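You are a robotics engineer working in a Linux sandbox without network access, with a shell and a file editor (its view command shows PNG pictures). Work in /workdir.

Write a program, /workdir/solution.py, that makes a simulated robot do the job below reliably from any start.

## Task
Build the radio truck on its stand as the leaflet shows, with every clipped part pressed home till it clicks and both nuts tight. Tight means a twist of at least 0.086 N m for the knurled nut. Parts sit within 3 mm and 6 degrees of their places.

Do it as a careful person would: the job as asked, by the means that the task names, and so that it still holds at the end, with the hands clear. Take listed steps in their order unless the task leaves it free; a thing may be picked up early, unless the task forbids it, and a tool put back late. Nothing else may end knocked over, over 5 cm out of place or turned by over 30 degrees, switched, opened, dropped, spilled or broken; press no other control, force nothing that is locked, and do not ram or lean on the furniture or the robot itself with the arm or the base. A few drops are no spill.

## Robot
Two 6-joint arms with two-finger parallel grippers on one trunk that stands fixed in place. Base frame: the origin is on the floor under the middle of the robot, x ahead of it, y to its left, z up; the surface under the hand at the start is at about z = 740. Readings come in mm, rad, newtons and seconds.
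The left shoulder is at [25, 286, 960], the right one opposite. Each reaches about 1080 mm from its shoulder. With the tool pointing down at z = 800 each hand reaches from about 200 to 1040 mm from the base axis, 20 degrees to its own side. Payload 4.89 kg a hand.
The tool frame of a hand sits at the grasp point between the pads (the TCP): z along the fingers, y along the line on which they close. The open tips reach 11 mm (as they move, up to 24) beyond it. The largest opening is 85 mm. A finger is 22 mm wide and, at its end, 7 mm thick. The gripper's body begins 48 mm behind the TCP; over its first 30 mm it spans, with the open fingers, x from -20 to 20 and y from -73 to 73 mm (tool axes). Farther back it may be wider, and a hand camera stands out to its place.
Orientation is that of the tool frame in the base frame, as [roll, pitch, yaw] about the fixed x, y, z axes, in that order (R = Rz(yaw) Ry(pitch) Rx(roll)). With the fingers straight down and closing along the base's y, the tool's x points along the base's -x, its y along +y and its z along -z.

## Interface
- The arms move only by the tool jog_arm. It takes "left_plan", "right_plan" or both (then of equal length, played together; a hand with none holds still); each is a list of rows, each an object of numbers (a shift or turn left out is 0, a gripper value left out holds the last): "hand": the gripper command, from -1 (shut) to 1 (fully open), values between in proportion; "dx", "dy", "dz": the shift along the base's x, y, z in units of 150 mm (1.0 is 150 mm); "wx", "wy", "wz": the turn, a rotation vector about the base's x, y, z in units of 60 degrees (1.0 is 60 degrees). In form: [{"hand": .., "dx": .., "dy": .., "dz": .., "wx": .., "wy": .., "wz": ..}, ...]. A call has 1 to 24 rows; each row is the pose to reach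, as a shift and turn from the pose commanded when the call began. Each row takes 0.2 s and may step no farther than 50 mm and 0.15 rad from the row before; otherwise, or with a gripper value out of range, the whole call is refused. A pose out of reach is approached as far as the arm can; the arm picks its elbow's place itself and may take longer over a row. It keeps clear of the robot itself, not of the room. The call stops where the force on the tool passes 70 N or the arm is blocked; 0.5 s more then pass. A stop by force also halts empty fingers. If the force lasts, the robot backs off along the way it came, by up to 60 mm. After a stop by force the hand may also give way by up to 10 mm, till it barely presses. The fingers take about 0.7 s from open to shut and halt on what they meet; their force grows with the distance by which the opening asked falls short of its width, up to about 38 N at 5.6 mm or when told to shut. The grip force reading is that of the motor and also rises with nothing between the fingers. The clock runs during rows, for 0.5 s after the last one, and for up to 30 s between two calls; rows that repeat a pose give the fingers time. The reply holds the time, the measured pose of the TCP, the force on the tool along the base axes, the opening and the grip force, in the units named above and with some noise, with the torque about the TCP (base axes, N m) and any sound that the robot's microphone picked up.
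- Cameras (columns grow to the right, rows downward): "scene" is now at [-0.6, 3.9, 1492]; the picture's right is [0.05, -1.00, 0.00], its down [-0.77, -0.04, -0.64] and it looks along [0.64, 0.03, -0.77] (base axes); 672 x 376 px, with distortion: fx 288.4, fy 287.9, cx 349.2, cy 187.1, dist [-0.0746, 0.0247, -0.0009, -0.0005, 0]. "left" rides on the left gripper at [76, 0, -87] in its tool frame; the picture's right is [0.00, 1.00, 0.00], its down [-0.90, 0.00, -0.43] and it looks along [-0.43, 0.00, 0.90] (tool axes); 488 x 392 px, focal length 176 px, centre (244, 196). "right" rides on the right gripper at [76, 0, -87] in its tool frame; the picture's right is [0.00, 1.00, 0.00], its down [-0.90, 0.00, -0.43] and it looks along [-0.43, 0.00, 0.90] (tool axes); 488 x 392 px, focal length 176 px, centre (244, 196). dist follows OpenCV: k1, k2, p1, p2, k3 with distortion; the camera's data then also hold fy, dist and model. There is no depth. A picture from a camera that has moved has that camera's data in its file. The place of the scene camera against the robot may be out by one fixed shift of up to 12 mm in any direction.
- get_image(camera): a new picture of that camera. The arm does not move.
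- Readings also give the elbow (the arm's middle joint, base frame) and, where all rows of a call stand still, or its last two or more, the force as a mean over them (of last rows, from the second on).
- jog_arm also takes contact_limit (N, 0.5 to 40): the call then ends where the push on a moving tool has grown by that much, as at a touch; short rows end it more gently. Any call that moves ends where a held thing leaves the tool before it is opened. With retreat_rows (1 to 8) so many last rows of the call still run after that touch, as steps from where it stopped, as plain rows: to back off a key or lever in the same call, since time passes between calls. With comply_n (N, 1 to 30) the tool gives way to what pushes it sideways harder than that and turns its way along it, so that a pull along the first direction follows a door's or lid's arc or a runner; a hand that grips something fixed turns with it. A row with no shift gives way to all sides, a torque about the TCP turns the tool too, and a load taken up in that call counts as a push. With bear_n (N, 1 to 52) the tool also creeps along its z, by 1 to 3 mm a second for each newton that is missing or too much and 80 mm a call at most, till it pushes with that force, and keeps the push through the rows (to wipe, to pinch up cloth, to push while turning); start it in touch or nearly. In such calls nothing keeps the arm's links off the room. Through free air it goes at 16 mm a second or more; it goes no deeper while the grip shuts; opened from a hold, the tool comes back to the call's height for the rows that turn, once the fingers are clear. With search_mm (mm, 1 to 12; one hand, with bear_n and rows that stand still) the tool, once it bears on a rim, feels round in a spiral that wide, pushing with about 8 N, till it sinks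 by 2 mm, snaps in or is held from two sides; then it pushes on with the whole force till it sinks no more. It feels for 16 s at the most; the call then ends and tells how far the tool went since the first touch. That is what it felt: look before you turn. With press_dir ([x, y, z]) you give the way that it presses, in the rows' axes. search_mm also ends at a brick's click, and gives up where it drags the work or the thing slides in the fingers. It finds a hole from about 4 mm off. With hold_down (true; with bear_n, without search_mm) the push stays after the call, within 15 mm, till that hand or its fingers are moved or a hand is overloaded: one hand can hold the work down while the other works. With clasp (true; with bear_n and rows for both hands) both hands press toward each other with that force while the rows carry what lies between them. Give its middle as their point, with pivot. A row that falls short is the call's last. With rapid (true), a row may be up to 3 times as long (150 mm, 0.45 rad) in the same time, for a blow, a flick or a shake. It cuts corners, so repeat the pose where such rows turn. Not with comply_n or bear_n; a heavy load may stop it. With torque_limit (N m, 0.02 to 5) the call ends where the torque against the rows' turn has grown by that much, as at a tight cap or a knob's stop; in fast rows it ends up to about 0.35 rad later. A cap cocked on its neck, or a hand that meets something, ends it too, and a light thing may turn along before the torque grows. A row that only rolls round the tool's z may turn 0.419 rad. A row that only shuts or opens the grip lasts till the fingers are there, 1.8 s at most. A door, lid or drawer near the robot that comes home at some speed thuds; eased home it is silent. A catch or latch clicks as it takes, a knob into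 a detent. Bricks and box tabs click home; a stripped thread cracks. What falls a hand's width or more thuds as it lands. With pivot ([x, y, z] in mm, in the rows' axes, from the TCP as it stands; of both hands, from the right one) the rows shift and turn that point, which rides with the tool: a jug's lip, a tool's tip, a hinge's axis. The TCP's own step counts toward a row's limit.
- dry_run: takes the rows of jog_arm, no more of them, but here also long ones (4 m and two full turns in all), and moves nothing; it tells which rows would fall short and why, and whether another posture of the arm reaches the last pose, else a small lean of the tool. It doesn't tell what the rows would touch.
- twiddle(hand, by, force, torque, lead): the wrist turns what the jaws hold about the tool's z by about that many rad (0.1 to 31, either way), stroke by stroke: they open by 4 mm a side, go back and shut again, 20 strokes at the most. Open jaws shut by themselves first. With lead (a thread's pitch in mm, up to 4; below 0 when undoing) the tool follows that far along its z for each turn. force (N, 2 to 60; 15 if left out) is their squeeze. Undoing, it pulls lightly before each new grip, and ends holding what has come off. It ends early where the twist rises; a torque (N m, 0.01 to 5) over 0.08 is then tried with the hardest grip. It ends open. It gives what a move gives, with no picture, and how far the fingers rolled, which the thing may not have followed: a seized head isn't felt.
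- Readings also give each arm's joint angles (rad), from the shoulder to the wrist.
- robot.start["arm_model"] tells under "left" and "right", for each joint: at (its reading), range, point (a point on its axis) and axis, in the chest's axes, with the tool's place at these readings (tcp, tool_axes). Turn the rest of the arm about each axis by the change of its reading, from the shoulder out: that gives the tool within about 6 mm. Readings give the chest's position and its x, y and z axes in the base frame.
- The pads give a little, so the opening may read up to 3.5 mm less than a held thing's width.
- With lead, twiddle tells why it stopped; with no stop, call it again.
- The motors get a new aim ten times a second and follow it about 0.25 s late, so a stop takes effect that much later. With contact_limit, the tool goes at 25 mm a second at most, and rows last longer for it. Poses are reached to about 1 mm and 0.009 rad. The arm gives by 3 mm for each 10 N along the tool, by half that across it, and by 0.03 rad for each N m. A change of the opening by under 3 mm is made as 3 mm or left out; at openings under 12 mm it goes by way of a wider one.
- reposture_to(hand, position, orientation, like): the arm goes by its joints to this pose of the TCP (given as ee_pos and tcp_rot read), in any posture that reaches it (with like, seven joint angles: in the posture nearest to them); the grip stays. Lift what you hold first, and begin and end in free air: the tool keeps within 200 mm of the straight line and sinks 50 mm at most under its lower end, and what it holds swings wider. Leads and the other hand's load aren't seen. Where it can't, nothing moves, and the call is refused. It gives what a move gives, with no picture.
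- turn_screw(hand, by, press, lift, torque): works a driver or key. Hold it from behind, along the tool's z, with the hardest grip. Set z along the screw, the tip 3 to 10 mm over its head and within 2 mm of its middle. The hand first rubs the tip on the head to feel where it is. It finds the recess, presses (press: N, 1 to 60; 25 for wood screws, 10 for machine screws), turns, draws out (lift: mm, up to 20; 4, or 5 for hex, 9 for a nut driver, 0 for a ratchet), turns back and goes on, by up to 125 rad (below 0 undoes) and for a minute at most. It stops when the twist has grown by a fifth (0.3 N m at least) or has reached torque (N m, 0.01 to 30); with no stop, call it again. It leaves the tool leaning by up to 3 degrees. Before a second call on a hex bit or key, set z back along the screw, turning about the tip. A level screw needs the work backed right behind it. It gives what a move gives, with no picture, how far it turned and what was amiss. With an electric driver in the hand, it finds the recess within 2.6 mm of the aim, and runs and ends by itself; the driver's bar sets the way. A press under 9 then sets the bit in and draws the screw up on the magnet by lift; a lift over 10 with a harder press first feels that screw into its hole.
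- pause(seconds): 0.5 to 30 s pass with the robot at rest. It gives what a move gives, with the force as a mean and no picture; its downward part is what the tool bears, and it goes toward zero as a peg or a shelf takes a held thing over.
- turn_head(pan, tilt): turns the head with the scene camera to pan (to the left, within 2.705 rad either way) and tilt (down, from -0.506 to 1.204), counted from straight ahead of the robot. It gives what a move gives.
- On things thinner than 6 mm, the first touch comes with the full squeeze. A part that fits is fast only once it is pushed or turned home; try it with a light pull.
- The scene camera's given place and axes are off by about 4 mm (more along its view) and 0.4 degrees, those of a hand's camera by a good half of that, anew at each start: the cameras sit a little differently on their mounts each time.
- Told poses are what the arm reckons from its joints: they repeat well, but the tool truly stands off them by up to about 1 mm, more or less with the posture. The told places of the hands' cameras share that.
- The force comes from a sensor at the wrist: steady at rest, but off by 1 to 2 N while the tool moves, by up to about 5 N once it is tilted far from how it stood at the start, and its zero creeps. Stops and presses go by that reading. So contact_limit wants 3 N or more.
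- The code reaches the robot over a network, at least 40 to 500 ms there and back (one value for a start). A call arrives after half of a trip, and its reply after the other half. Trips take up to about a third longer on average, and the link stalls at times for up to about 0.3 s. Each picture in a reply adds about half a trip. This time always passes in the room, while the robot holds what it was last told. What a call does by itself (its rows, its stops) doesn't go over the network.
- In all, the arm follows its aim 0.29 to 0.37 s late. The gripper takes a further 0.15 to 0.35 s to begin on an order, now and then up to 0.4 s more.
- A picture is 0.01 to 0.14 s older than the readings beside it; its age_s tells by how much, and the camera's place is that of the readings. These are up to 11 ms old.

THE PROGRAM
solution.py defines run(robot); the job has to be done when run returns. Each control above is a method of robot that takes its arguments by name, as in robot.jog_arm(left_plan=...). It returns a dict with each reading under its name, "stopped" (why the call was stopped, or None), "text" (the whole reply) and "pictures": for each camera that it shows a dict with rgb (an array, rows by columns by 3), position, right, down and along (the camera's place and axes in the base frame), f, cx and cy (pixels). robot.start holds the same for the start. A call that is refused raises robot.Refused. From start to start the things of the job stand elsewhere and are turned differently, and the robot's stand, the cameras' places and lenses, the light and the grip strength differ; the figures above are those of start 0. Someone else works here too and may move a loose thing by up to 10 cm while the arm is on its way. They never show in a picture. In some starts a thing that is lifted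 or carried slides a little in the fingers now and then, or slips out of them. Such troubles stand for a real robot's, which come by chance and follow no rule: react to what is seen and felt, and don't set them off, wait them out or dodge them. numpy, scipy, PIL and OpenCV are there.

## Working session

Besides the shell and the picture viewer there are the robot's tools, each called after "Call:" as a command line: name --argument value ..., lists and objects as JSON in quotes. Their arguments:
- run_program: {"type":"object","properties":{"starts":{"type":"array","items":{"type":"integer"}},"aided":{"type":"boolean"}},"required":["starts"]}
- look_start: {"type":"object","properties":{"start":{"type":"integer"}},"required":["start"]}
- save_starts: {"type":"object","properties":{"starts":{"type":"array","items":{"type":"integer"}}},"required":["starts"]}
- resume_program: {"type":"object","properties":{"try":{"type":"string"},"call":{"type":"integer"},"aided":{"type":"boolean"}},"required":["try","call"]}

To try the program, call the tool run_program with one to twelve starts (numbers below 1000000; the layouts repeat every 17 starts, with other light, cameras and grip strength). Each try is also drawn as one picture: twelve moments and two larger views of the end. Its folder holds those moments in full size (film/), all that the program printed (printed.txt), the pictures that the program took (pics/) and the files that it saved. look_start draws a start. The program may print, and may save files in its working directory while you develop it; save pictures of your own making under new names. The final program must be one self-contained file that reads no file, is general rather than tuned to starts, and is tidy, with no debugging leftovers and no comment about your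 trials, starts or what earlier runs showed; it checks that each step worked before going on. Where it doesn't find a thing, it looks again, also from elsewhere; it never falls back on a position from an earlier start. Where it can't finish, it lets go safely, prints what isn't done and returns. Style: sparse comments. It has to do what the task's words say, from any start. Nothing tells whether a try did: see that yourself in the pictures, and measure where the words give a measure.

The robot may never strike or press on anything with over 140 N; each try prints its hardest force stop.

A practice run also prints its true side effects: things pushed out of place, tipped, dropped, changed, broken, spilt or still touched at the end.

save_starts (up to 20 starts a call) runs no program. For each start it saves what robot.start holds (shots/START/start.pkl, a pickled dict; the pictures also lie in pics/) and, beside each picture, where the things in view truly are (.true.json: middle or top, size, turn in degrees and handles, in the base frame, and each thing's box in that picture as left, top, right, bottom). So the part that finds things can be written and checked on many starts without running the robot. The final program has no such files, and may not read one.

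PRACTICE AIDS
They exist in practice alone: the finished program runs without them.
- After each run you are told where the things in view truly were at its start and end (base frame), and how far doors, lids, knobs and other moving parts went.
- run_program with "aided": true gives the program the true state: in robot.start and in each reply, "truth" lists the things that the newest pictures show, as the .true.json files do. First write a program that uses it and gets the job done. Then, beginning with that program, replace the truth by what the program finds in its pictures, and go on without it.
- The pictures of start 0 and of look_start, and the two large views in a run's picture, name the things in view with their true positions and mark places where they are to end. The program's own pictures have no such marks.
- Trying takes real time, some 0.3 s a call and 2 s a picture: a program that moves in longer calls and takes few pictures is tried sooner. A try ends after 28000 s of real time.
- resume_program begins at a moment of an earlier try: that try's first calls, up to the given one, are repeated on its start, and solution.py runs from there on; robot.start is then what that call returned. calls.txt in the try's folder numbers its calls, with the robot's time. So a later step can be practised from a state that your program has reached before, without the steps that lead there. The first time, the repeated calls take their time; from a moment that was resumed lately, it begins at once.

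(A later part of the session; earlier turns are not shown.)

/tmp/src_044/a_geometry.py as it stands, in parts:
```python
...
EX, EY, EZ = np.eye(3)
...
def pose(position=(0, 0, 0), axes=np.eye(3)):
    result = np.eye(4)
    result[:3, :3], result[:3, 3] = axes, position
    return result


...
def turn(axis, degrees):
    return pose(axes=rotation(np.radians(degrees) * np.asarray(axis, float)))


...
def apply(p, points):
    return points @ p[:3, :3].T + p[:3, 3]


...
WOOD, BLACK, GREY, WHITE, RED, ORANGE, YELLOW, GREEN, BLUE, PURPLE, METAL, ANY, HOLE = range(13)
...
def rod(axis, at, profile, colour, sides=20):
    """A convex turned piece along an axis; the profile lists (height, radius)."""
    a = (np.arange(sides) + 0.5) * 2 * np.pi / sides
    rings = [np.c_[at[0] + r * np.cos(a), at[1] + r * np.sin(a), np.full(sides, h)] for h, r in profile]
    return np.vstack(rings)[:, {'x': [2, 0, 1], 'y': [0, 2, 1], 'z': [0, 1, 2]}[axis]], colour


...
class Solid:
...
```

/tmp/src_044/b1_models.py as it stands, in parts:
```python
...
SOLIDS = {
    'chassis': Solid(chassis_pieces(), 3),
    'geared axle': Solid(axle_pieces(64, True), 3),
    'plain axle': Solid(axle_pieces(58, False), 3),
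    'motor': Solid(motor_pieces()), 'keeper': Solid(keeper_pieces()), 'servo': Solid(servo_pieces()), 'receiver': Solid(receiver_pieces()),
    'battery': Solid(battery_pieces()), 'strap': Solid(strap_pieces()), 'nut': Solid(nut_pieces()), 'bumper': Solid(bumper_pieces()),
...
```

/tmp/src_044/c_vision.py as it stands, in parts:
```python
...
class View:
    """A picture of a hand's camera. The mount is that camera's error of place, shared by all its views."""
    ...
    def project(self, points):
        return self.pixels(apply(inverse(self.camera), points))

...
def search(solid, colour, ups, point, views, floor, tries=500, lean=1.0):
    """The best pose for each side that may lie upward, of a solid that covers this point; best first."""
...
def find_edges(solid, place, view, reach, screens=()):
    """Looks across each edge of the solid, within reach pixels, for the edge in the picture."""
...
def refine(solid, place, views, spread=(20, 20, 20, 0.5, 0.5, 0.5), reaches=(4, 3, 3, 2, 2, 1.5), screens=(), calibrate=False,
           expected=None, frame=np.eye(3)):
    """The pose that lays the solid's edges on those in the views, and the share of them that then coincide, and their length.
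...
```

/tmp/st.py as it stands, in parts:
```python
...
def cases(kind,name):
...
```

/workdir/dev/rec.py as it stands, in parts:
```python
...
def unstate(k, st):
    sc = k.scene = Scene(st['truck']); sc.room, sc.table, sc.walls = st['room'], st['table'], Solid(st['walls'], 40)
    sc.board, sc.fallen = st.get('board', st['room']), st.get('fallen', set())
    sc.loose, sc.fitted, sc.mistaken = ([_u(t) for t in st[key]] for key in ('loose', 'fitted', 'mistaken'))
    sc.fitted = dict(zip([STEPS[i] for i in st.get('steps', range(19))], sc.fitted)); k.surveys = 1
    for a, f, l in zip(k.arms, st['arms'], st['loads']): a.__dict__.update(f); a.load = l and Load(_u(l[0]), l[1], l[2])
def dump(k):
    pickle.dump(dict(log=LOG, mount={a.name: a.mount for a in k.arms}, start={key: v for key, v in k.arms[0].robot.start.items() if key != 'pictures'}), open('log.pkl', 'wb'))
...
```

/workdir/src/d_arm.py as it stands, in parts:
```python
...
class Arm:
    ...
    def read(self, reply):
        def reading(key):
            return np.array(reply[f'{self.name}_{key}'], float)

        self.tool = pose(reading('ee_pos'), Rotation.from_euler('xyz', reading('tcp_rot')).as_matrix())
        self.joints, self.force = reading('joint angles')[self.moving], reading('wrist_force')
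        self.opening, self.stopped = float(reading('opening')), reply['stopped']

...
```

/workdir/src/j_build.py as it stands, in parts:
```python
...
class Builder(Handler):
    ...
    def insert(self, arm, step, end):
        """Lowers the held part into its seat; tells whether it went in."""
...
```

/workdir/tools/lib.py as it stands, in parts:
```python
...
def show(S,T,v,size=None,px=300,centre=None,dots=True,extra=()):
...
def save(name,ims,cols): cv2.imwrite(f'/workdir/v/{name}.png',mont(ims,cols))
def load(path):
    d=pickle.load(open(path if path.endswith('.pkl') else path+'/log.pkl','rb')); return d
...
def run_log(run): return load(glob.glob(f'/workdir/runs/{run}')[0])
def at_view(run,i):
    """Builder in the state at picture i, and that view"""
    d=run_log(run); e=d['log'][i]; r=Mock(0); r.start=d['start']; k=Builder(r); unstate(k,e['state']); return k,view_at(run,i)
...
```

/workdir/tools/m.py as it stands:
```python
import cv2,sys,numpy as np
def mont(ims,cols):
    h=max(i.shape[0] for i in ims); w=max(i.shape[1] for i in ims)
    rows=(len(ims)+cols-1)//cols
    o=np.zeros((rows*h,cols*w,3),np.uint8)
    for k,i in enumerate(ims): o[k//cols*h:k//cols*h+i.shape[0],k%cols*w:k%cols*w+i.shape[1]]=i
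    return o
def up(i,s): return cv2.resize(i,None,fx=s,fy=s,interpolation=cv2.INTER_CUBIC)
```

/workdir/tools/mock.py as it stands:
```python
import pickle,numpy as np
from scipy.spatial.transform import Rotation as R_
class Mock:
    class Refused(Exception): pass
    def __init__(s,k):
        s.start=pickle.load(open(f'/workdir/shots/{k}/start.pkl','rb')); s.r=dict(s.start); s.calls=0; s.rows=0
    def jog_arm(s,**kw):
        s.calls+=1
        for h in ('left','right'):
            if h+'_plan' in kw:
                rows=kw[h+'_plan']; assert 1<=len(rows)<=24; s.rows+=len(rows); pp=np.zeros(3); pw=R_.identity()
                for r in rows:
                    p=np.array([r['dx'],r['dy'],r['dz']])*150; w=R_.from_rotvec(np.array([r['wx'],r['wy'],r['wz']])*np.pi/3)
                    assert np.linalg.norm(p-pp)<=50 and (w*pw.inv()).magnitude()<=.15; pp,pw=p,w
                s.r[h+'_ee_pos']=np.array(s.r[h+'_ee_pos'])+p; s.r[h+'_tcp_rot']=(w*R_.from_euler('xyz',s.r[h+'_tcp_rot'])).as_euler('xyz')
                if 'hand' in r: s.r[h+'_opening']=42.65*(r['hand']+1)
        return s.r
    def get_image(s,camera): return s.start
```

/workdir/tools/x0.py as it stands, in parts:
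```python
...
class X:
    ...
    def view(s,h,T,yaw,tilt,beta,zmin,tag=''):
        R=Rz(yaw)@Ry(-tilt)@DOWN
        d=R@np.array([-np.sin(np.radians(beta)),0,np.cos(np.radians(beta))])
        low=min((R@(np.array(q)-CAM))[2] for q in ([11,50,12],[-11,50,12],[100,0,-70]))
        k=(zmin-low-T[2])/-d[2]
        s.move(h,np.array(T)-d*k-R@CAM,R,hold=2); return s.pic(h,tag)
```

View /workdir/v/stop.png

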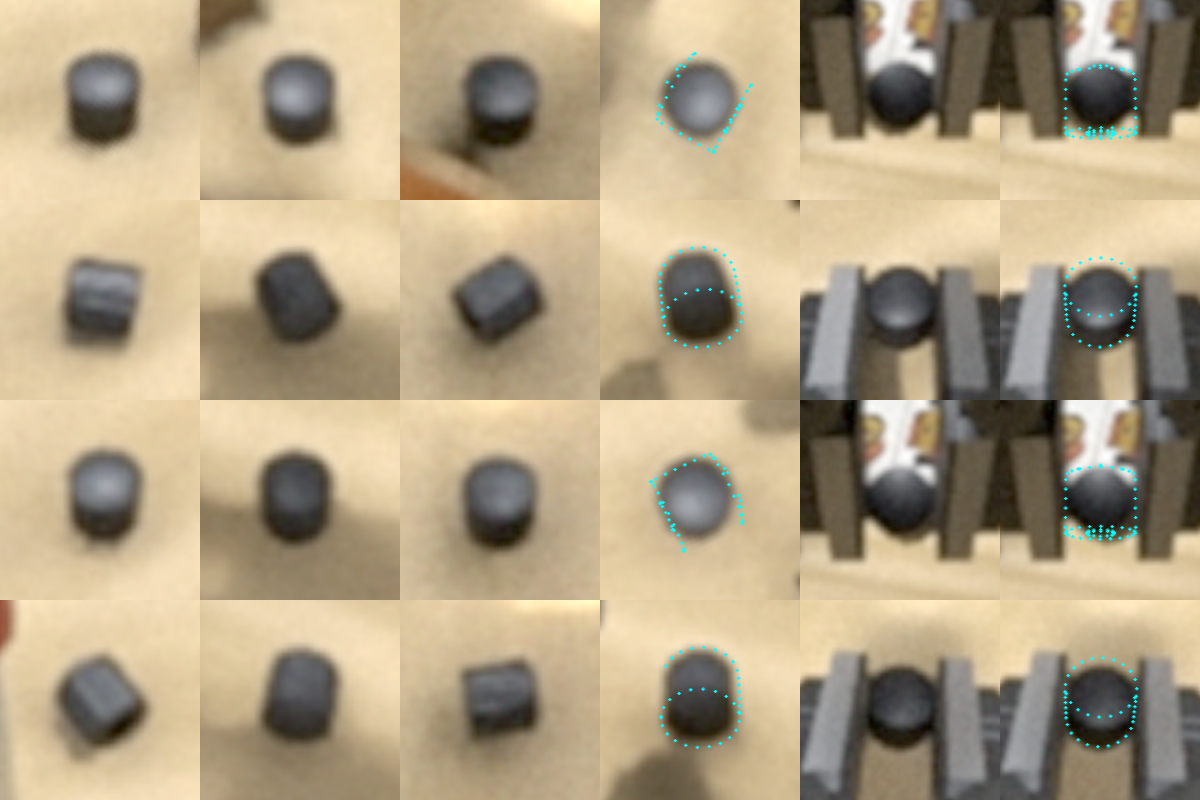

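```bash
cd /workdir; cat src/c_vision.py
```

```text
# ---------------------------------------------------------------- pictures

# Mean, spread and correlations of log red/green, log green/blue and log brightness, counted from those of the wood.
PALETTE = {
    WOOD: ((0.01, -0.01, -0.05), (0.04, 0.05, 0.25), (0.38, -0.14, -0.18)),
    BLACK: ((-0.12, -0.3, -0.71), (0.05, 0.09, 0.36), (0.73, -0.4, -0.41)),
    GREY: ((-0.15, -0.34, 0.02), (0.05, 0.08, 0.41), (0.75, 0, 0)),
    WHITE: ((-0.13, -0.27, 0.37), (0.04, 0.09, 0.32), (0.71, -0.38, -0.39)),
    RED: ((0.75, -0.14, -0.39), (0.22, 0.15, 0.45), (0.45, -0.62, -0.72)),
    ORANGE: ((0.4, 0.4, -0.22), (0.08, 0.16, 0.39), (0.76, -0.65, -0.62)),
    YELLOW: ((0.07, 0.7, -0.21), (0.06, 0.36, 0.38), (0.46, -0.57, -0.12)),
    GREEN: ((-0.6, 0.18, -0.5), (0.18, 0.13, 0.4), (0, -0.31, -0.71)),
    BLUE: ((-0.56, -0.71, -0.16), (0.16, 0.16, 0.33), (0.77, 0, -0.09)),
    PURPLE: ((0.15, -0.9, -0.14), (0.08, 0.2, 0.33), (-0.59, -0.31, -0.28)),
}
FULL = 100
CAMERA = shift(76, 0, -87) @ turn(EZ, 90) @ turn(EX, -25.5)


def sample(image, pixels):
    flat = pixels.astype(np.float32).reshape(-1, 2)
    padded = np.resize(flat, (-(-len(flat) // 1024), 1024, 2))
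    values = cv2.remap(image, padded, None, cv2.INTER_LINEAR)
    return values.reshape((-1,) + image.shape[2:])[:len(flat)].reshape(pixels.shape[:-1] + image.shape[2:])


class View:
    """A picture of a hand's camera. The mount is that camera's error of place, shared by all its views."""

    def __init__(self, picture, mount, tool, opening):
        axes = Rotation.from_matrix(np.stack([picture['right'], picture['down'], picture['along']], 1)).as_matrix()
        self.told = pose(tool[:3, 3], axes @ CAMERA[:3, :3].T) @ CAMERA
        self.mount, self.tool = mount, tool
        self.focal, self.centre = picture['f'], np.array([picture['cx'], picture['cy']]) - 0.5
        self.rgb = np.asarray(picture['rgb'])
        covered = np.zeros(self.rgb.shape[:2], np.uint8)
        for points, _ in gripper(round(opening)).pieces[:-3]:
            shape = cv2.convexHull((self.project(apply(tool, points)).clip(-999, 999) * 16).astype(np.int32))
            cv2.fillConvexPoly(covered, shape, 1, shift=4)
        covered[[0, -1]] = covered[:, [0, -1]] = 1
        self.free = 1 - cv2.dilate(covered, np.ones((3, 3), np.uint8))

    @property
    def camera(self):
        return self.told @ nudged(np.eye(4), self.mount)

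    def tones(self):
        return cv2.GaussianBlur(np.sqrt(self.rgb.astype(np.float32) + 6), (0, 0), 0.6)

    def pixels(self, local):
        return self.centre + self.focal * local[..., :2] / np.maximum(local[..., 2:], 1e-3)

    def project(self, points):
        return self.pixels(apply(inverse(self.camera), points))

    def cells(self, pixels):
        height, width = self.free.shape
        return (pixels[..., 1] + 0.5).clip(0, height - 1).astype(int) * width + (pixels[..., 0] + 0.5).clip(0, width - 1).astype(int)

    def sees(self, points):
        return self.free.ravel()[self.cells(self.project(points))] > 0

    def evidence(self):
        """For each colour and pixel: from -FULL (surely another colour) to FULL (surely this one); 0 where hidden."""
        shades = self.shades()
        odds = np.zeros((len(PALETTE), shades.shape[1]), np.float32)
        for colour, (mean, spread, (a, b, c)) in PALETTE.items():
            root = np.linalg.inv(np.linalg.cholesky(np.outer(spread, spread) * [[1, a, b], [a, 1, c], [b, c, 1]])).astype(np.float32)
            squares = ((root @ (shades - np.float32(mean)[:, None])) ** 2).sum(0)
            odds[colour] = (1 + squares / 8) ** -5.5 * np.prod(root.diagonal())
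        rest = odds[WOOD] + 0.01 * odds[1:].sum(0) + 0.1
        evidence = (odds - rest) / (odds + rest)
        evidence[BLACK] = 2 * odds[BLACK] / (odds[BLACK] + rest + 0.1 * odds[WHITE]) - 1
        return (np.vstack([evidence, evidence[GREY].clip(-0.3), 0 * rest, 0 * rest]) * self.free.ravel() * FULL).astype(np.int8)

    def shades(self):
        """The colour's tints against the wood of the whole picture, its brightness against the wood close by."""
        logs = np.log(cv2.GaussianBlur(self.rgb.astype(np.float32), (0, 0), 0.7) + 8).transpose(2, 0, 1)
        shades = np.stack([logs[0] - logs[1], logs[1] - logs[2], logs.mean(0)])
        wooden = (abs(shades[0] - 0.15) < 0.2) & (abs(shades[1] - 0.4) < 0.25) & (shades[2] > 3.6) & (self.free > 0)
        shades -= np.float32(np.median(shades[:, wooden], axis=1) if wooden.sum() > 500 else (0.14, 0.35, 4.8))[:, None, None]
        wooden = ((abs(shades[0]) < 0.1) & (abs(shades[1]) < 0.13) & (self.free > 0)).astype(np.float32)
        sums = cv2.resize(np.dstack([wooden * shades[2], wooden]), None, fx=1 / 8, fy=1 / 8, interpolation=cv2.INTER_AREA)
        sums = cv2.GaussianBlur(sums, (0, 0), 1.2) + 0.05 * cv2.GaussianBlur(sums, (0, 0), 5)
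        shades[2] -= cv2.resize(sums[..., 0] / (sums[..., 1] + 1e-3), self.free.shape[::-1])
        return shades.reshape(3, -1)

    def draw(self, solid, place, margin=0):
        """The pixels round a solid, and the colour and the face that it shows in each of them (-1: none)."""
        relative = inverse(place) @ self.camera
        corners = self.project(apply(place, solid.corners))
        low = np.floor(corners.min(0) - margin).clip(0, self.free.shape[::-1]).astype(int)
        high = np.ceil(corners.max(0) + margin + 1).clip(0, self.free.shape[::-1]).astype(int)
        pixels = np.stack(np.meshgrid(np.arange(low[0], high[0]), np.arange(low[1], high[1])), -1)
        rays = np.c_[(pixels.reshape(-1, 2) - self.centre) / self.focal, np.ones(pixels.size // 2)]
        faces = solid.cast(relative[:3, 3], rays @ relative[:3, :3].T)[1].reshape(pixels.shape[:2])
        return self.cells(pixels), np.where(faces < 0, -1, solid.colours[faces]), faces

    def explain(self, solid, place):
        """Takes a known thing out of the colour evidence."""
        cells, colours, _ = self.draw(solid, place, 2)
        if cells.size:
            matched = (colours >= 0) & (self.evidence[colours, cells] > -FULL / 2)
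            self.evidence[:, cells[cv2.dilate(matched.astype(np.uint8), np.ones((3, 3), np.uint8)) > 0]] = 0


def nearest_views(views, point, count):
    seeing = [view for view in views if view.sees(point + 12 * np.array([EX, -EX, EY, -EY])).all()]
    return sorted(seeing, key=lambda view: np.linalg.norm(view.camera[:3, 3] - point))[:count]


# ---------------------------------------------------------------- finding a pose by its colours

def likeness(solid, axes, places, views, count):
    """For many poses at once: the area (mm2) that has the right colour less the area that has not."""
    points, normals, colours = (values[:count] for values in solid.skin[:3])
    total = np.zeros(len(axes))
    for view in views:
        camera = view.camera
        turned = (camera[:3, :3].T @ axes).astype(np.float32)
        moved = ((places - camera[:3, 3]) @ camera[:3, :3]).astype(np.float32)
        local = points @ turned.transpose(0, 2, 1) + moved[:, None]
        facing = -np.einsum('hij,hi->hj', turned, moved) @ normals.T - (normals * points).sum(1)
        matches = view.evidence[colours, view.cells(view.pixels(local))]
        total += (facing.clip(0) * matches).sum(1) / np.linalg.norm(moved, axis=1)
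    return total * solid.skin[3] / (len(points) * FULL * len(views))


def settle(solid, axes, places, floor):
    """Lowers or raises the poses till they rest on the floor."""
    points = solid.skin[0][:120] @ axes.transpose(0, 2, 1) + places[:, None]
    return places + np.outer((floor(points) - points[..., 2]).max(1), EZ)


def climb(solid, axes, places, views, spread, floor=None, rounds=10):
    """Improves each pose by random steps that shrink; the spread gives their first size (mm, rad)."""
    tries = 48
    for size in np.geomspace(1, 0.2, rounds):
        steps = RANDOM.normal(size=(len(axes), tries, 6)) * spread * size
        steps[:, 0] = 0
        turned = rotation(steps[..., 3:].reshape(-1, 3)) @ axes.repeat(tries, 0)
        moved = (places + axes @ solid.middle).repeat(tries, 0) + steps[..., :3].reshape(-1, 3) - turned @ solid.middle
        scores = likeness(solid, turned, settle(solid, turned, moved, floor) if floor else moved, views, 160).reshape(-1, tries)
        step = np.take_along_axis(steps, np.argsort(-scores, 1)[:, :5, None], 1).mean(1)
        middles, axes = places + axes @ solid.middle + step[:, :3], rotation(step[:, 3:]) @ axes
        places = middles - axes @ solid.middle
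        places = settle(solid, axes, places, floor) if floor else places
    return axes, places, likeness(solid, axes, places, views, 500)


def search(solid, colour, ups, point, views, floor, tries=500, lean=1.0):
    """The best pose for each side that may lie upward, of a solid that covers this point; best first."""
    flat = np.array([swing(up, EZ) for up in ups]).repeat(tries, 0)
    axes = rotation(RANDOM.normal(size=(len(flat), 3)) * (0.12, 0.12, 0) * lean) @ rotation(np.outer(RANDOM.uniform(0, 2 * np.pi, len(flat)), EZ)) @ flat
    anchors = RANDOM.choice(solid.skin[0][solid.skin[2] == colour], len(flat))
    anchors += RANDOM.uniform(size=(len(flat), 1)) ** 2 * (solid.middle - anchors)
    places = settle(solid, axes, point - np.einsum('hij,hj->hi', axes, anchors), floor)
    scores = likeness(solid, axes, places, views, 60).reshape(len(ups), tries)
    seeds = (np.argsort(-scores, 1)[:, :2] + tries * np.arange(len(ups))[:, None]).ravel()
    stride, twist = 1 + solid.radius / 20, min(0.25, 0.05 + 4 / solid.radius)
    axes, places, scores = climb(solid, axes[seeds], places[seeds], views, (stride, stride, 0, twist * lean, twist * lean, twist), floor)
    return [(scores[i], pose(places[i], axes[i])) for i in np.argsort(-scores)]


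def blobs(colour, grid, views, size, count, allowed=True):
    """The points of a grid (3 mm) where the views agree most on a patch of this colour and size."""
    total, weight = np.zeros(grid.shape[:2], np.float32), np.full(grid.shape[:2], 0.2, np.float32)
    for view in views:
        local = apply(inverse(view.camera), grid).astype(np.float32)
        cells = view.cells(view.pixels(local))
        nearness = view.free.ravel()[cells] * (9e4 / (local ** 2).sum(-1)).clip(0, 2) ** 2
        total, weight = total + nearness * view.evidence[colour, cells] / FULL, weight + nearness
    agreed = (total / weight + 0.5).clip(0)
    agreed = (cv2.GaussianBlur(agreed, (0, 0), size / 9) - 0.8 * cv2.GaussianBlur(agreed, (0, 0), size / 3)) * allowed
    width = 2 * int(size / 3) + 1
    peaks = np.argwhere((agreed == cv2.dilate(agreed, np.ones((width, width), np.uint8))) & (agreed > 0.08))
    return [grid[i, j] for i, j in sorted(peaks, key=lambda peak: -agreed[tuple(peak)])[:count]]


def agreement(solid, place, views):
    """The shares of a solid's picture that match in colour, and of its rim that wrongly have its main colour."""
    inside, outside = [], []
    for view in views:
        cells, colours, _ = view.draw(solid, place, 4)
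        if (colours >= 0).any():
            shown = (view.free.ravel()[cells] > 0)
            away = cv2.distanceTransform((colours < 0).astype(np.uint8), cv2.DIST_L2, 3)
            inside.append(view.evidence[colours, cells][shown & (colours >= 0) & (colours < ANY)])
            outside.append(view.evidence[np.bincount(colours[colours >= 0]).argmax(), cells][shown & (away > 1.5) & (away < 4)])
    inside, outside = np.concatenate(inside + [[0]]), np.concatenate(outside + [[0]])
    return float(inside.mean() / FULL), float(outside.clip(0).mean() / FULL)


def holes_seen(solid, place, views, dark):
    """From -1 to 1: whether the holes and slots that should show are so much darker than the face round them."""
    total = 0.0
    for view in views:
        cells, colours, faces = view.draw(solid, place)
        holes = (colours == HOLE) & (view.free.ravel()[cells] > 0)
        if holes.any():
            level = solid.planes[faces, :3] @ solid.planes[np.bincount(faces[holes]).argmax(), :3] > 0.9
            around = (cv2.dilate(holes.astype(np.uint8), np.ones((5, 5), np.uint8)) > 0) & (colours >= 0) & level & ~holes
            shades = np.log(view.tones.reshape(-1, 3)[cells]).mean(2) * 2
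            contrast = shades[around].mean() - shades[holes].mean() if around.any() else dark
            total += min(holes.sum() / 10, 1) * np.clip(contrast / dark - 1, -1, 1)
    return total / len(views)


# ---------------------------------------------------------------- refining a pose by its edges

Edges = collections.namedtuple('Edges', 'points local slope offset weight length strength')
Fit = collections.namedtuple('Fit', 'place support length')


def find_edges(solid, place, view, reach, screens=()):
    """Looks across each edge of the solid, within reach pixels, for the edge in the picture."""
    relative = inverse(view.camera) @ place
    points, across, length, _ = solid.outline(inverse(relative)[:3, 3], 0.3)
    local = apply(relative, points)
    pixels = view.pixels(local)
    normal = (view.pixels(apply(relative, points + across * 0.1)) - pixels) / 0.1
    length, normal = np.minimum(length * np.linalg.norm(normal, axis=1) / 3, 1), unit(normal)
    shown = local[:, 2] > 20
    for side in (-reach, 0, reach) if solid is not PADS else ():
        shown &= view.free.ravel()[view.cells(pixels + side * normal)] > 0
    for screen, screen_place in screens:
        eye = apply(inverse(screen_place), view.camera[:3, 3])
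        shown[shown] = screen.cast(eye, apply(inverse(screen_place) @ place, points[shown]) - eye)[0] > 0.99
    if shown.sum() < 3:
        return None
    points, local, pixels, normal, length = (values[shown] for values in (points, local, pixels, normal, length))
    steps = np.arange(-reach - 1, reach + 1.01, 0.5)
    lines = pixels[:, None] + normal[:, None] * steps[:, None]
    profile = sum(sample(view.tones, lines + normal[:, None, ::-1] * (side, -side)) for side in (-0.8, 0, 0.8)) / 3
    contrast, steps = np.linalg.norm(profile[:, 2:] - profile[:, :-2], axis=2), steps[1:-1]
    peaks = (contrast[:, 1:-1] >= contrast[:, 2:]) & (contrast[:, 1:-1] > contrast[:, :-2])
    rows, common, width = np.arange(len(points)), np.zeros(len(points)), min(reach, 3)
    if reach > width:
        # From far off, the edges first vote on a shift that they have in common.
        shifts = np.array([(u, v) for u in steps for v in steps if np.hypot(u, v) <= reach - 1])
        votes = length @ np.sqrt(contrast)[rows[:, None], np.rint(2 * (normal @ shifts.T - steps[0])).astype(int)]
        common, width = normal @ shifts[votes.argmax()], 2
    best = (peaks * contrast[:, 1:-1] * np.exp(-((steps[1:-1] - common[:, None]) / width) ** 2)).argmax(1)
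    before, peak, after = (contrast[rows, best + k] for k in range(3))
    strength = peaks[rows, best] * np.minimum(peak / 1.2, 1) ** 2
    offset = (steps[best + 1] + 0.25 * (before - after) / np.minimum(before - 2 * peak + after, -1e-6)) * peaks[rows, best]
    slope = np.c_[normal, -(normal * local[:, :2]).sum(1) / local[:, 2]] * view.focal / local[:, 2:]
    return Edges(points, local, slope, offset, strength * length / (1 + (3 * (offset - common) / width) ** 2), length, strength)


def refine(solid, place, views, spread=(20, 20, 20, 0.5, 0.5, 0.5), reaches=(4, 3, 3, 2, 2, 1.5), screens=(), calibrate=False,
           expected=None, frame=np.eye(3)):
    """The pose that lays the solid's edges on those in the views, and the share of them that then coincide, and their length.

    The spread tells how far (mm, rad; along the frame's axes) it may lie from the expected pose. To calibrate
    is to fit the mount of the views' camera as well, helped by the open fingers.
    """
    expected = place if expected is None else expected
    axes = np.kron(np.eye(2), frame)
    prior = np.zeros((12, 12))
    prior[:6, :6] = axes @ np.diag(np.array(spread, float) ** -2) @ axes.T
    prior[6:, 6:] = np.diag(np.repeat((3, 0.008) if calibrate else (1e-6, 1e-6), 3) ** -2)
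    for reach in reaches:
        matrix, vector = prior.copy(), -prior @ np.r_[difference(place, expected), views[0].mount * calibrate]
        found = [(view, edges) for view in views if (edges := find_edges(solid, place, view, reach, screens))]
        for view, edges in found:
            slope = edges.slope @ view.camera[:3, :3].T
            rows = np.c_[slope, np.cross(edges.points @ place[:3, :3].T, slope), -edges.slope, -np.cross(edges.local, edges.slope)]
            normal, pull = (rows.T * edges.weight) @ rows, (rows.T * edges.weight) @ edges.offset
            # Each view may itself be out of place by a fraction of a millimetre.
            give = normal[:, :3] @ np.linalg.inv(normal[:3, :3] + np.eye(3) / 0.25 ** 2)
            matrix, vector = matrix + normal - give @ normal[:3], vector + pull - give @ pull[:3]
        for view in views if calibrate else ():
            edges = find_edges(PADS, view.told @ inverse(CAMERA), view, reach)
            rows = -np.c_[edges.slope, np.cross(edges.local, edges.slope)]
            matrix[6:, 6:] += (rows.T * edges.weight) @ rows / len(views)
            vector[6:] += (rows.T * edges.weight) @ edges.offset / len(views)
        step = np.linalg.solve(matrix, vector)
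        place = nudged(place, step[:6])
        views[0].mount += step[6:] * calibrate
    length = sum(edges.length.sum() for _, edges in found) + 1e-6
    return Fit(place, sum(edges.length * np.sqrt(edges.strength) @ np.exp(-edges.offset ** 2) for _, edges in found) / length, length)
```

```bash
cd /workdir; grep -c "examine stopper" runs/04[0-6]_*/notes.txt | awk -F: '{s+=$2} END {print s}'; ls runs/04[0-6]_*/log.pkl | wc -l; grep -h "examine stopper" runs/04[3-6]_*/notes.txt | cut -c1-120 | head -70
```

```text
111
30
[731] examine stopper [127, 128, 129] [-147.9 161.6 -19.9] [0. -0. 59.3] s0.76 m0.45 moved 0.1
[768] examine stopper [132, 133, 134] [201.9 50.6 -19.9] [0. -0. 7.8] s0.82 m0.45 moved 0.0
[742] examine stopper [132, 133, 134] [-70.2 -116.2 -20. ] [-0. -0. -137.8] s0.76 m0.44 moved 0.4
[776] examine stopper [137, 138, 139] [-48.3 138.7 -19.9] [-0. -0. 95.2] s0.76 m0.47 moved 0.9
[904] examine stopper [179, 180, 181] [142.6 -166.3 -33.9] [-0. -0. -55.5] s0.90 m0.54 moved 0.1
[938] examine stopper [184, 185, 186] [291.7 -115.7 -19.9] [0. 0. -67.] s0.89 m0.43 moved 0.2
[217] examine stopper [52, 53, 54] [136. -50.8 -19.6] [0. -0. -28.7] s0.73 m0.36 moved 0.1
[231] examine stopper [56, 57, 58] [136.4 -37. -20.1] [-90. 5.1 80.3] s0.18 m-0.91 moved 13.8
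[331] examine stopper [88, 89, 90] [68.7 -56.8 -18.5] [-0.7 0.9 -69.2] s0.83 m0.37 moved 1.5
[893] examine stopper [172, 173, 174] [251.2 -9.8 -19.7] [0. -0. -84.1] s0.74 m0.55 moved 0.4
[932] examine stopper [177, 178, 179] [132.4 -186.4 -33.7] [0. -0. -82.3] s0.73 m0.48 moved 0.8
[157] examine stopper [38, 39, 40] [-141.6 -80.3 -19.8] [-0. -0. 69.7] s0.87 m0.49 moved 1.0
[180] examine stopper [43, 44, 45] [-31.7 -67.1 -19.8] [0. 0. -43.2] s0.83 m0.49 moved 0.9
[774] examine stopper [136, 137, 138] [-228.4 -198.7 -33.7] [0. -0. -146.1] s0.86 m0.62 moved 0.8
[810] examine stopper [141, 142, 143] [59.6 -186.4 -33.8] [-0. -0. 99.3] s0.82 m0.55 moved 0.7
[879] examine stopper [167, 168, 169] [139.4 -135.2 -34. ] [-90. -71.9 -178.4] s0.69 m0.67 moved 1.0
[904] examine stopper [172, 173, 174] [287.8 -54.2 -20.1] [-0. -0. -136.5] s0.73 m0.32 moved 3.5
[939] examine stopper [177, 178, 179] [43. 155.1 -20.1] [-0. -0. -3.4] s0.73 m0.43 moved 1.1
[838] examine stopper [160, 161, 162] [-1.3 -48.9 -19.7] [0. 0. -83.8] s0.79 m0.37 moved 0.3
[890] examine stopper [171, 172, 173] [227.3 -54.7 -19.9] [-0. -0. -32.3] s0.83 m0.39 moved 1.0
[925] examine stopper [176, 177, 178] [166.4 47.4 -20. ] [90. -38.8 -11.7] s0.50 m0.41 moved 1.6
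[949] examine stopper [181, 182, 183] [227.8 90.2 -19.7] [90. -28.5 -27.5] s0.52 m0.43 moved 0.4
[973] examine stopper [186, 187, 188] [219.7 91.3 -20. ] [90. 6.7 -98.9] s0.51 m0.38 moved 10.5
[998] examine stopper [191, 192, 193] [220.1 84.2 -20. ] [-0. -0. -96.] s0.56 m0.28 moved 10.2
[1014] examine stopper [195, 196, 197] [219.1 83.6 -19.9] [90. -55.2 -54.4] s0.57 m0.42 moved 1.1
[1023] examine stopper [198, 199, 200] [218.8 83.5 -19.7] [90. -79.1 -59.4] s0.51 m0.44 moved 0.3
[1046] examine stopper [203, 204, 205] [216.9 90.8 -20. ] [-90. 84.3 95.6] s0.51 m0.40 moved 11.2
[1071] examine stopper [208, 209, 210] [218.4 88.9 -19.9] [0. -0. 149.1] s0.54 m0.26 moved 10.1
[1087] examine stopper [212, 213, 214] [218.2 87.7 -20. ] [-90. 84.9 175.4] s0.53 m0.32 moved 1.1
[1097] examine stopper [215, 216, 217] [217.1 89.3 -19.9] [-90. 79.7 91.1] s0.52 m0.36 moved 1.8
[1119] examine stopper [220, 221, 222] [218.3 85.8 -19.9] [90. 76.2 -57.2] s0.48 m0.37 moved 10.7
[1143] examine stopper [225, 226, 227] [238.4 83. -19.8] [-90. 80.6 -115.6] s0.51 m0.35 moved 12.6
[1167] examine stopper [230, 231, 232] [240.6 91.5 -19.9] [0. -0. -66.4] s0.51 m-0.57 moved 3.8
[1270] examine stopper [263, 264, 265] [345.7 -120.8 -19.8] [0. -0. -103.6] s0.81 m0.42 moved 1.2
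[799] examine stopper [142, 143, 144] [176.5 7.4 -19.9] [0. -0. 77.8] s0.76 m0.39 moved 0.2
[835] examine stopper [147, 148, 149] [-136.7 142.7 -20. ] [-0. 0. -154.6] s0.81 m0.46 moved 0.5
[190] examine stopper [46, 47, 48] [135.9 -40.8 -19.8] [0. 0. -20.2] s0.79 m0.37 moved 0.9
[716] examine stopper [125, 126, 127] [206.7 -110. -19.8] [0. 0. 84.2] s0.80 m0.40 moved 0.1
[750] examine stopper [130, 131, 132] [253.1 -54.6 -19.9] [0. -0. 117.2] s0.82 m0.42 moved 1.2
[168] examine stopper [43, 44, 45] [-28.2 69.3 -19.9] [0. -0. -106.9] s0.65 m0.29 moved 0.3
[1029] examine stopper [197, 198, 199] [89. -185.5 -33.8] [0. 0. 123.1] s0.86 m0.53 moved 0.2
[1065] examine stopper [202, 203, 204] [-335.9 -30.1 -20.1] [0. 0. 127.] s0.65 m0.38 moved 0.3
[845] examine stopper [164, 165, 166] [437.8 7.2 -19.8] [0. 0. 1.7] s0.89 m0.40 moved 0.8
[880] examine stopper [169, 170, 171] [166.5 167. -19.8] [0. 0. -67.2] s0.83 m0.44 moved 0.9
[162] examine stopper [38, 39, 40] [-141.1 -79.9 -19.7] [0. -0. -147.2] s0.70 m0.30 moved 0.9
[187] examine stopper [43, 44, 45] [-31.1 -66.8 -19.8] [-0. -0. 175.2] s0.69 m0.30 moved 1.4
[811] examine stopper [133, 134, 135] [-215.8 -199. -33.8] [-0. 0. 73.1] s0.74 m0.42 moved 1.1
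[850] examine stopper [138, 139, 140] [60. -186.9 -33.8] [-0. 0. -122.4] s0.87 m0.54 moved 0.9
[1279] examine stopper [273, 274, 275] [139.4 -135.5 -33.9] [-89.9 -88.6 -178.5] s0.72 m0.73 moved 0.3
[1306] examine stopper [278, 279, 280] [291.1 -52.1 -19.9] [0. -0. -151.6] s0.85 m0.42 moved 4.1
[1344] examine stopper [283, 284, 285] [42.6 154.7 -19.9] [-0. -0. 113.8] s0.84 m0.48 moved 0.7
[925] examine stopper [169, 170, 171] [-1.9 -48.9 -19.7] [0. -0. 112.8] s0.81 m0.51 moved 1.0
[981] examine stopper [180, 181, 182] [324.7 -53.9 -20. ] [-0. 0. -59.9] s0.84 m0.49 moved 0.7
[1018] examine stopper [185, 186, 187] [345.9 -120.8 -20. ] [0. -0. 102.3] s0.86 m0.49 moved 0.4
[795] examine stopper [132, 133, 134] [-136.4 142.1 -20.1] [0. 0. 70.8] s0.74 m0.45 moved 1.7
[835] examine stopper [137, 138, 139] [176.5 7. -19.7] [-0. 0. 18.7] s0.71 m0.43 moved 0.9
[230] examine stopper [53, 54, 55] [73. -88.1 -19.9] [0. -0. 78.] s0.81 m0.40 moved 0.9
[847] examine stopper [155, 156, 157] [270.8 56.9 -19.9] [0. -0. -72.9] s0.83 m0.44 moved 0.3
[886] examine stopper [160, 161, 162] [335. 89.6 -20. ] [-0. 0. -158.1] s0.84 m0.43 moved 0.6
[176] examine stopper [42, 43, 44] [-116.1 -73.3 -20. ] [0. -0. 162.] s0.85 m0.49 moved 1.8
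[201] examine stopper [47, 48, 49] [-141.1 41.2 -20. ] [0. 0. 146.8] s0.81 m0.42 moved 1.0
[950] examine stopper [172, 173, 174] [-335.5 -66.1 -20. ] [-0. 0. -65.9] s0.86 m0.61 moved 0.4
[991] examine stopper [177, 178, 179] [312.5 -42. -19.9] [0. 0. -30.8] s0.64 m0.36 moved 1.3
[1410] examine stopper [259, 260, 261] [302.8 45.1 -19.6] [0. -0. -65.5] s0.73 m0.43 moved 0.5
[1447] examine stopper [264, 265, 266] [55.2 159.2 -19.6] [0. -0. 87.8] s0.74 m0.43 moved 0.9
[303] examine stopper [78, 79, 80] [136. -41. -19.6] [-0. 0. -46.1] s0.85 m0.64 moved 0.3
[987] examine stopper [193, 194, 195] [207.1 -109.8 -19.7] [-0. 0. 22.4] s0.87 m0.69 moved 0.1
[1026] examine stopper [198, 199, 200] [263.6 -53.9 -19.7] [0. 0. -137.4] s0.88 m0.59 moved 0.7
[175] examine stopper [43, 44, 45] [-28. 69.5 -20.1] [0. 0. 124.5] s0.64 m0.34 moved 0.3
[986] examine stopper [164, 165, 166] [-335.9 -30.4 -20.2] [-0. -0. -35.9] s0.68 m0.44 moved 0.4
```

```bash
cd /workdir; cat > /tmp/stop_data.py <<'E'
import sys,re; sys.path.insert(0,'tools')
from lib import *
num=r'\[([^\]]*)\]'; cases=[]
for f in sorted(glob.glob('/workdir/runs/04[0-6]_*/notes.txt')):
    run=f.split('/')[3]
    if not os.path.exists(f.replace('notes.txt','log.pkl')): continue
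    for l in open(f):
        if m:=re.search(r'examine (stopper|nut) '+num+' '+num+' '+num+r' s([\d.]+) m([-\d.]+)',l):
            idx=[int(x) for x in m[2].split(',')]
            if float(m[6])<0: continue
            try: k,_=at_view(run,idx[0])
            except Exception as e: continue
            T=k.scene.room@pose(np.array(m[3].split(),float),Rotation.from_euler('xyz',np.array(m[4].split(),float),True).as_matrix())
            t=min((t for t in k.scene.loose if t.kind==m[1]),key=lambda t:np.linalg.norm(t.middle-T[:3,3]))
            d=run_log(run)
            cases.append(dict(run=run,kind=m[1],idx=idx,T=T,prior=t.place,s=float(m[5]),state=d['log'][idx[0]]['state'],start=d['start'],logs=[{x:d['log'][i][x] for x in ('pic','hand','tool','opening')} for i in idx],mount=d['mount']))
    run_log.cache_clear()
pickle.dump(cases,open('/tmp/stop_cases.pkl','wb')); print(len(cases),sum(c['kind']=='stopper' for c in cases))
E
tools/py /tmp/stop_data.py
cat > /tmp/stop_lib.py <<'E'
import sys,re; sys.path.insert(0,'tools')
from lib import *
CASES=pickle.load(open('/tmp/stop_cases.pkl','rb'))
def vs_of(c):
    out=[]
    for e in c['logs']:
        pic=dict(e['pic']); pic['rgb']=cv2.imdecode(pic['rgb'],1); out.append(View(pic,c['mount'][e['hand']].copy(),e['tool'],e['opening']))
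    return out
def k_of(c):
    r=Mock(0); r.start=c['start']; k=Builder(r); unstate(k,c['state']); return k
E
tools/py - <<'E'
exec(open('/tmp/stop_lib.py').read())
ims=[]
for n,c in enumerate(CASES):
    if c['kind']=='stopper' and (c['s']<0.7 or c['T'][2,2]<0.9):
        row=[show(SOLIDS['stopper'],c['T'],v,size=30,px=80,dots=False) for v in vs_of(c)]
        row+= [np.zeros_like(row[0])]*(3-len(row))
        im=np.hstack(row); cv2.putText(im,f"{n} {'UP' if c['T'][2,2]>.9 else 'ly'}",(2,12),0,.45,(0,0,255),1); ims.append(np.pad(im,((2,2),(6,6),(0,0))))
print(len(ims)); save('stop',ims,5)
E
```

```text
185 109
40
```

View /workdir/v/stop.png

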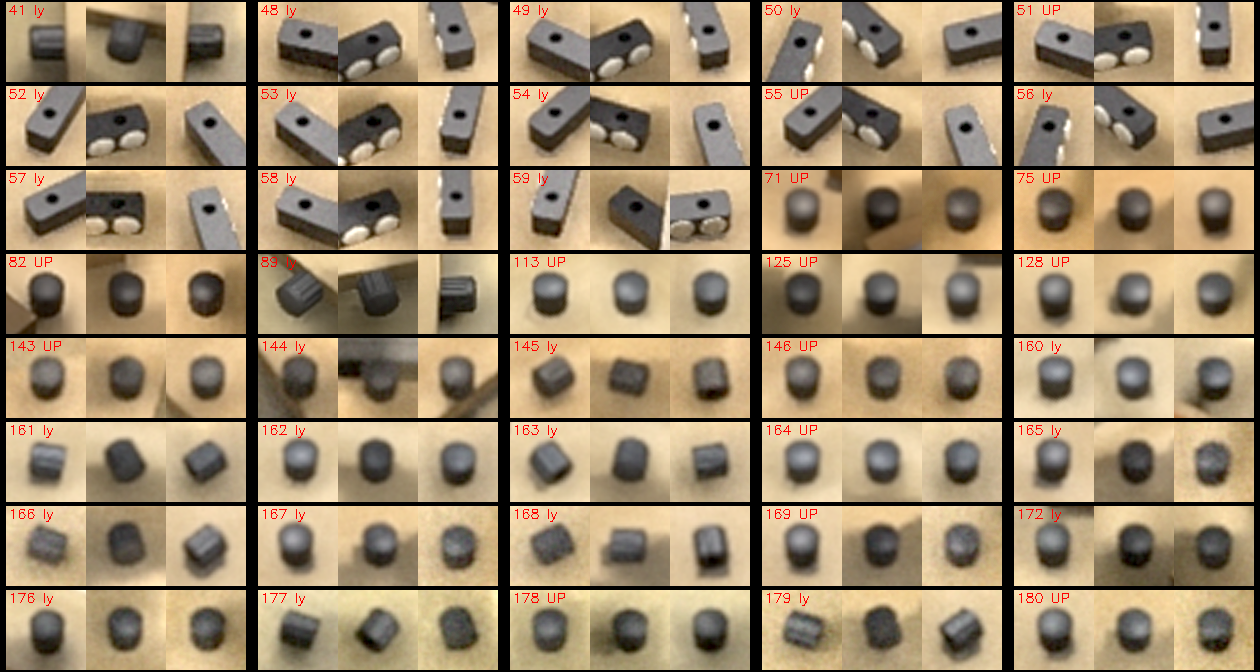

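```bash
cd /workdir; cat > /tmp/stop_test.py <<'E'
exec(open('/tmp/stop_lib.py').read())
LY={41,89,145,161,163,166,168,177,179}
def model(e): return Solid([rod('z', (0, 0), [(-6.7+e, 7-e), (4.9-e, 7-e), (6.1-e, 4-e), (6.7-e, 1)], BLACK)])
def sil(solid,place,view,half=16):
    c=view.project(place[:3,3]); lo=np.rint(c).astype(int)-half
    pts=(view.project(apply(place,solid.corners))-lo+0.5)*4-0.5
    m=np.zeros((8*half,8*half),np.uint8); cv2.fillConvexPoly(m,cv2.convexHull((pts*16).astype(np.int32)),255,shift=4)
    return cv2.resize(m,None,fx=.25,fy=.25,interpolation=cv2.INTER_AREA)/255.,lo
def spread_of(solid,place,views):
    off,w=[],[]
    for v in views:
        e=find_edges(solid,place,v,2)
        if e: off.append(e.offset); w.append(e.length*np.sqrt(e.strength)); 
    L=sum(find_edges(solid,place,v,2).length.sum() for v in views if find_edges(solid,place,v,2))
    off,w=np.concatenate(off),np.concatenate(w)
    return max(w@np.exp(-((off-b)/.6)**2) for b in np.arange(-1,1.01,.1))/L, (w@off)/w.sum()
MS={e:model(e) for e in (0,.4,.7)}
for n,c in enumerate(CASES):
    if c['kind']!='stopper' or 48<=n<=59 or not (c['s']<.72 or n%6==0): continue
    vs=vs_of(c); T=c['T']; out=[]
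    ups=[pose(T[:3,3])]; lys=[pose(T[:3,3])@turn(EZ,y)@turn(EX,90) for y in range(0,360,30)]
    for e,S in MS.items():
        r=[max((refine(S,P,vs,(4,4,.4,.002,.002,.3)) for P in H),key=lambda f:f.support) for H in (ups,lys)]
        out.append(f'{r[0].support:.2f} {r[1].support:.2f} [{(r[0].support-r[1].support)*(-1 if n in LY else 1):+.2f}]')
        if e==0: 
            a=[spread_of(S,f.place,vs) for f in r]; out.append(f'bf [{(a[0][0]-a[1][0])*(-1 if n in LY else 1):+.2f}] b{a[n in LY][1]:+.1f}')
    print(n,'ly' if n in LY else 'UP',' | '.join(out))
E
tools/py /tmp/stop_test.py
```

```text
0 UP 0.87 0.55 [+0.33] | bf [+0.43] b-0.1 | 0.87 0.57 [+0.30] | 0.70 0.51 [+0.19]
18 UP 0.77 0.58 [+0.20] | bf [+0.31] b-0.3 | 0.86 0.59 [+0.27] | 0.73 0.54 [+0.19]
24 UP 0.89 0.60 [+0.28] | bf [+0.37] b-0.1 | 0.86 0.58 [+0.28] | 0.68 0.51 [+0.17]
41 ly 0.56 0.69 [+0.14] | bf [+0.14] b+0.2 | 0.54 0.63 [+0.09] | 0.47 0.60 [+0.12]
42 UP 0.73 0.55 [+0.18] | bf [+0.26] b-0.4 | 0.89 0.59 [+0.30] | 0.82 0.51 [+0.31]
60 UP 0.82 0.55 [+0.27] | bf [+0.33] b-0.3 | 0.88 0.58 [+0.30] | 0.73 0.52 [+0.20]
66 UP 0.79 0.55 [+0.25] | bf [+0.32] b-0.2 | 0.86 0.55 [+0.31] | 0.72 0.50 [+0.23]
71 UP 0.64 0.53 [+0.11] | bf [+0.10] b-0.4 | 0.77 0.62 [+0.15] | 0.71 0.58 [+0.14]
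75 UP 0.65 0.52 [+0.12] | bf [+0.26] b-0.5 | 0.82 0.54 [+0.28] | 0.77 0.50 [+0.27]
81 UP 0.71 0.57 [+0.13] | bf [+0.22] b-0.4 | 0.85 0.60 [+0.25] | 0.76 0.54 [+0.21]
82 UP 0.71 0.56 [+0.15] | bf [+0.35] b-0.4 | 0.85 0.54 [+0.31] | 0.75 0.52 [+0.23]
90 UP 0.85 0.59 [+0.26] | bf [+0.34] b-0.1 | 0.88 0.60 [+0.28] | 0.70 0.49 [+0.21]
96 UP 0.82 0.55 [+0.27] | bf [+0.40] b-0.1 | 0.88 0.57 [+0.31] | 0.71 0.51 [+0.20]
101 UP 0.77 0.58 [+0.20] | bf [+0.21] b-0.3 | 0.83 0.60 [+0.23] | 0.72 0.52 [+0.19]
108 UP 0.85 0.58 [+0.27] | bf [+0.40] b-0.2 | 0.89 0.57 [+0.32] | 0.74 0.52 [+0.21]
113 UP 0.66 0.53 [+0.13] | bf [+0.15] b-0.5 | 0.80 0.59 [+0.20] | 0.76 0.56 [+0.20]
125 UP 0.63 0.55 [+0.09] | bf [+0.16] b-0.6 | 0.80 0.58 [+0.22] | 0.78 0.53 [+0.26]
128 UP 0.67 0.55 [+0.12] | bf [+0.23] b-0.4 | 0.82 0.56 [+0.26] | 0.78 0.54 [+0.23]
143 UP 0.65 0.52 [+0.13] | bf [+0.23] b-0.5 | 0.82 0.56 [+0.26] | 0.79 0.53 [+0.25]
144 UP 0.59 0.55 [+0.04] | bf [+0.14] b-0.4 | 0.74 0.58 [+0.16] | 0.71 0.49 [+0.22]
145 ly 0.48 0.65 [+0.17] | bf [+0.23] b-0.4 | 0.55 0.77 [+0.22] | 0.55 0.71 [+0.16]
146 UP 0.67 0.53 [+0.14] | bf [+0.18] b-0.4 | 0.80 0.55 [+0.25] | 0.77 0.52 [+0.25]
150 UP 0.80 0.58 [+0.21] | bf [+0.27] b-0.2 | 0.85 0.59 [+0.26] | 0.70 0.51 [+0.19]
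160 UP 0.64 0.53 [+0.11] | bf [+0.19] b-0.5 | 0.81 0.58 [+0.23] | 0.80 0.56 [+0.24]
161 ly 0.52 0.61 [+0.09] | bf [+0.09] b-0.1 | 0.55 0.67 [+0.12] | 0.52 0.61 [+0.09]
162 UP 0.60 0.52 [+0.08] | bf [+0.16] b-0.6 | 0.77 0.57 [+0.21] | 0.79 0.53 [+0.26]
163 ly 0.48 0.65 [+0.17] | bf [+0.23] b-0.3 | 0.54 0.79 [+0.25] | 0.57 0.73 [+0.17]
164 UP 0.65 0.54 [+0.11] | bf [+0.13] b-0.5 | 0.81 0.64 [+0.17] | 0.80 0.61 [+0.19]
165 UP 0.60 0.57 [+0.03] | bf [+0.17] b-0.5 | 0.75 0.61 [+0.14] | 0.78 0.56 [+0.22]
166 ly 0.50 0.61 [+0.11] | bf [+0.23] b-0.2 | 0.51 0.73 [+0.21] | 0.50 0.66 [+0.15]
167 UP 0.63 0.55 [+0.08] | bf [+0.13] b-0.5 | 0.79 0.59 [+0.20] | 0.77 0.56 [+0.21]
168 ly 0.49 0.62 [+0.13] | bf [+0.14] b-0.2 | 0.54 0.70 [+0.16] | 0.54 0.67 [+0.13]
169 UP 0.61 0.52 [+0.08] | bf [+0.16] b-0.5 | 0.77 0.59 [+0.18] | 0.77 0.57 [+0.20]
172 UP 0.62 0.53 [+0.09] | bf [+0.27] b-0.5 | 0.81 0.60 [+0.22] | 0.81 0.57 [+0.24]
176 UP 0.59 0.54 [+0.05] | bf [+0.20] b-0.6 | 0.80 0.60 [+0.20] | 0.80 0.57 [+0.23]
177 ly 0.46 0.59 [+0.13] | bf [+0.18] b-0.3 | 0.52 0.76 [+0.25] | 0.55 0.72 [+0.18]
178 UP 0.62 0.53 [+0.09] | bf [+0.21] b-0.5 | 0.81 0.56 [+0.25] | 0.82 0.53 [+0.29]
179 ly 0.47 0.58 [+0.11] | bf [+0.19] b-0.4 | 0.49 0.71 [+0.22] | 0.49 0.66 [+0.17]
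180 UP 0.64 0.55 [+0.09] | bf [+0.13] b-0.4 | 0.80 0.59 [+0.21] | 0.76 0.54 [+0.22]
```

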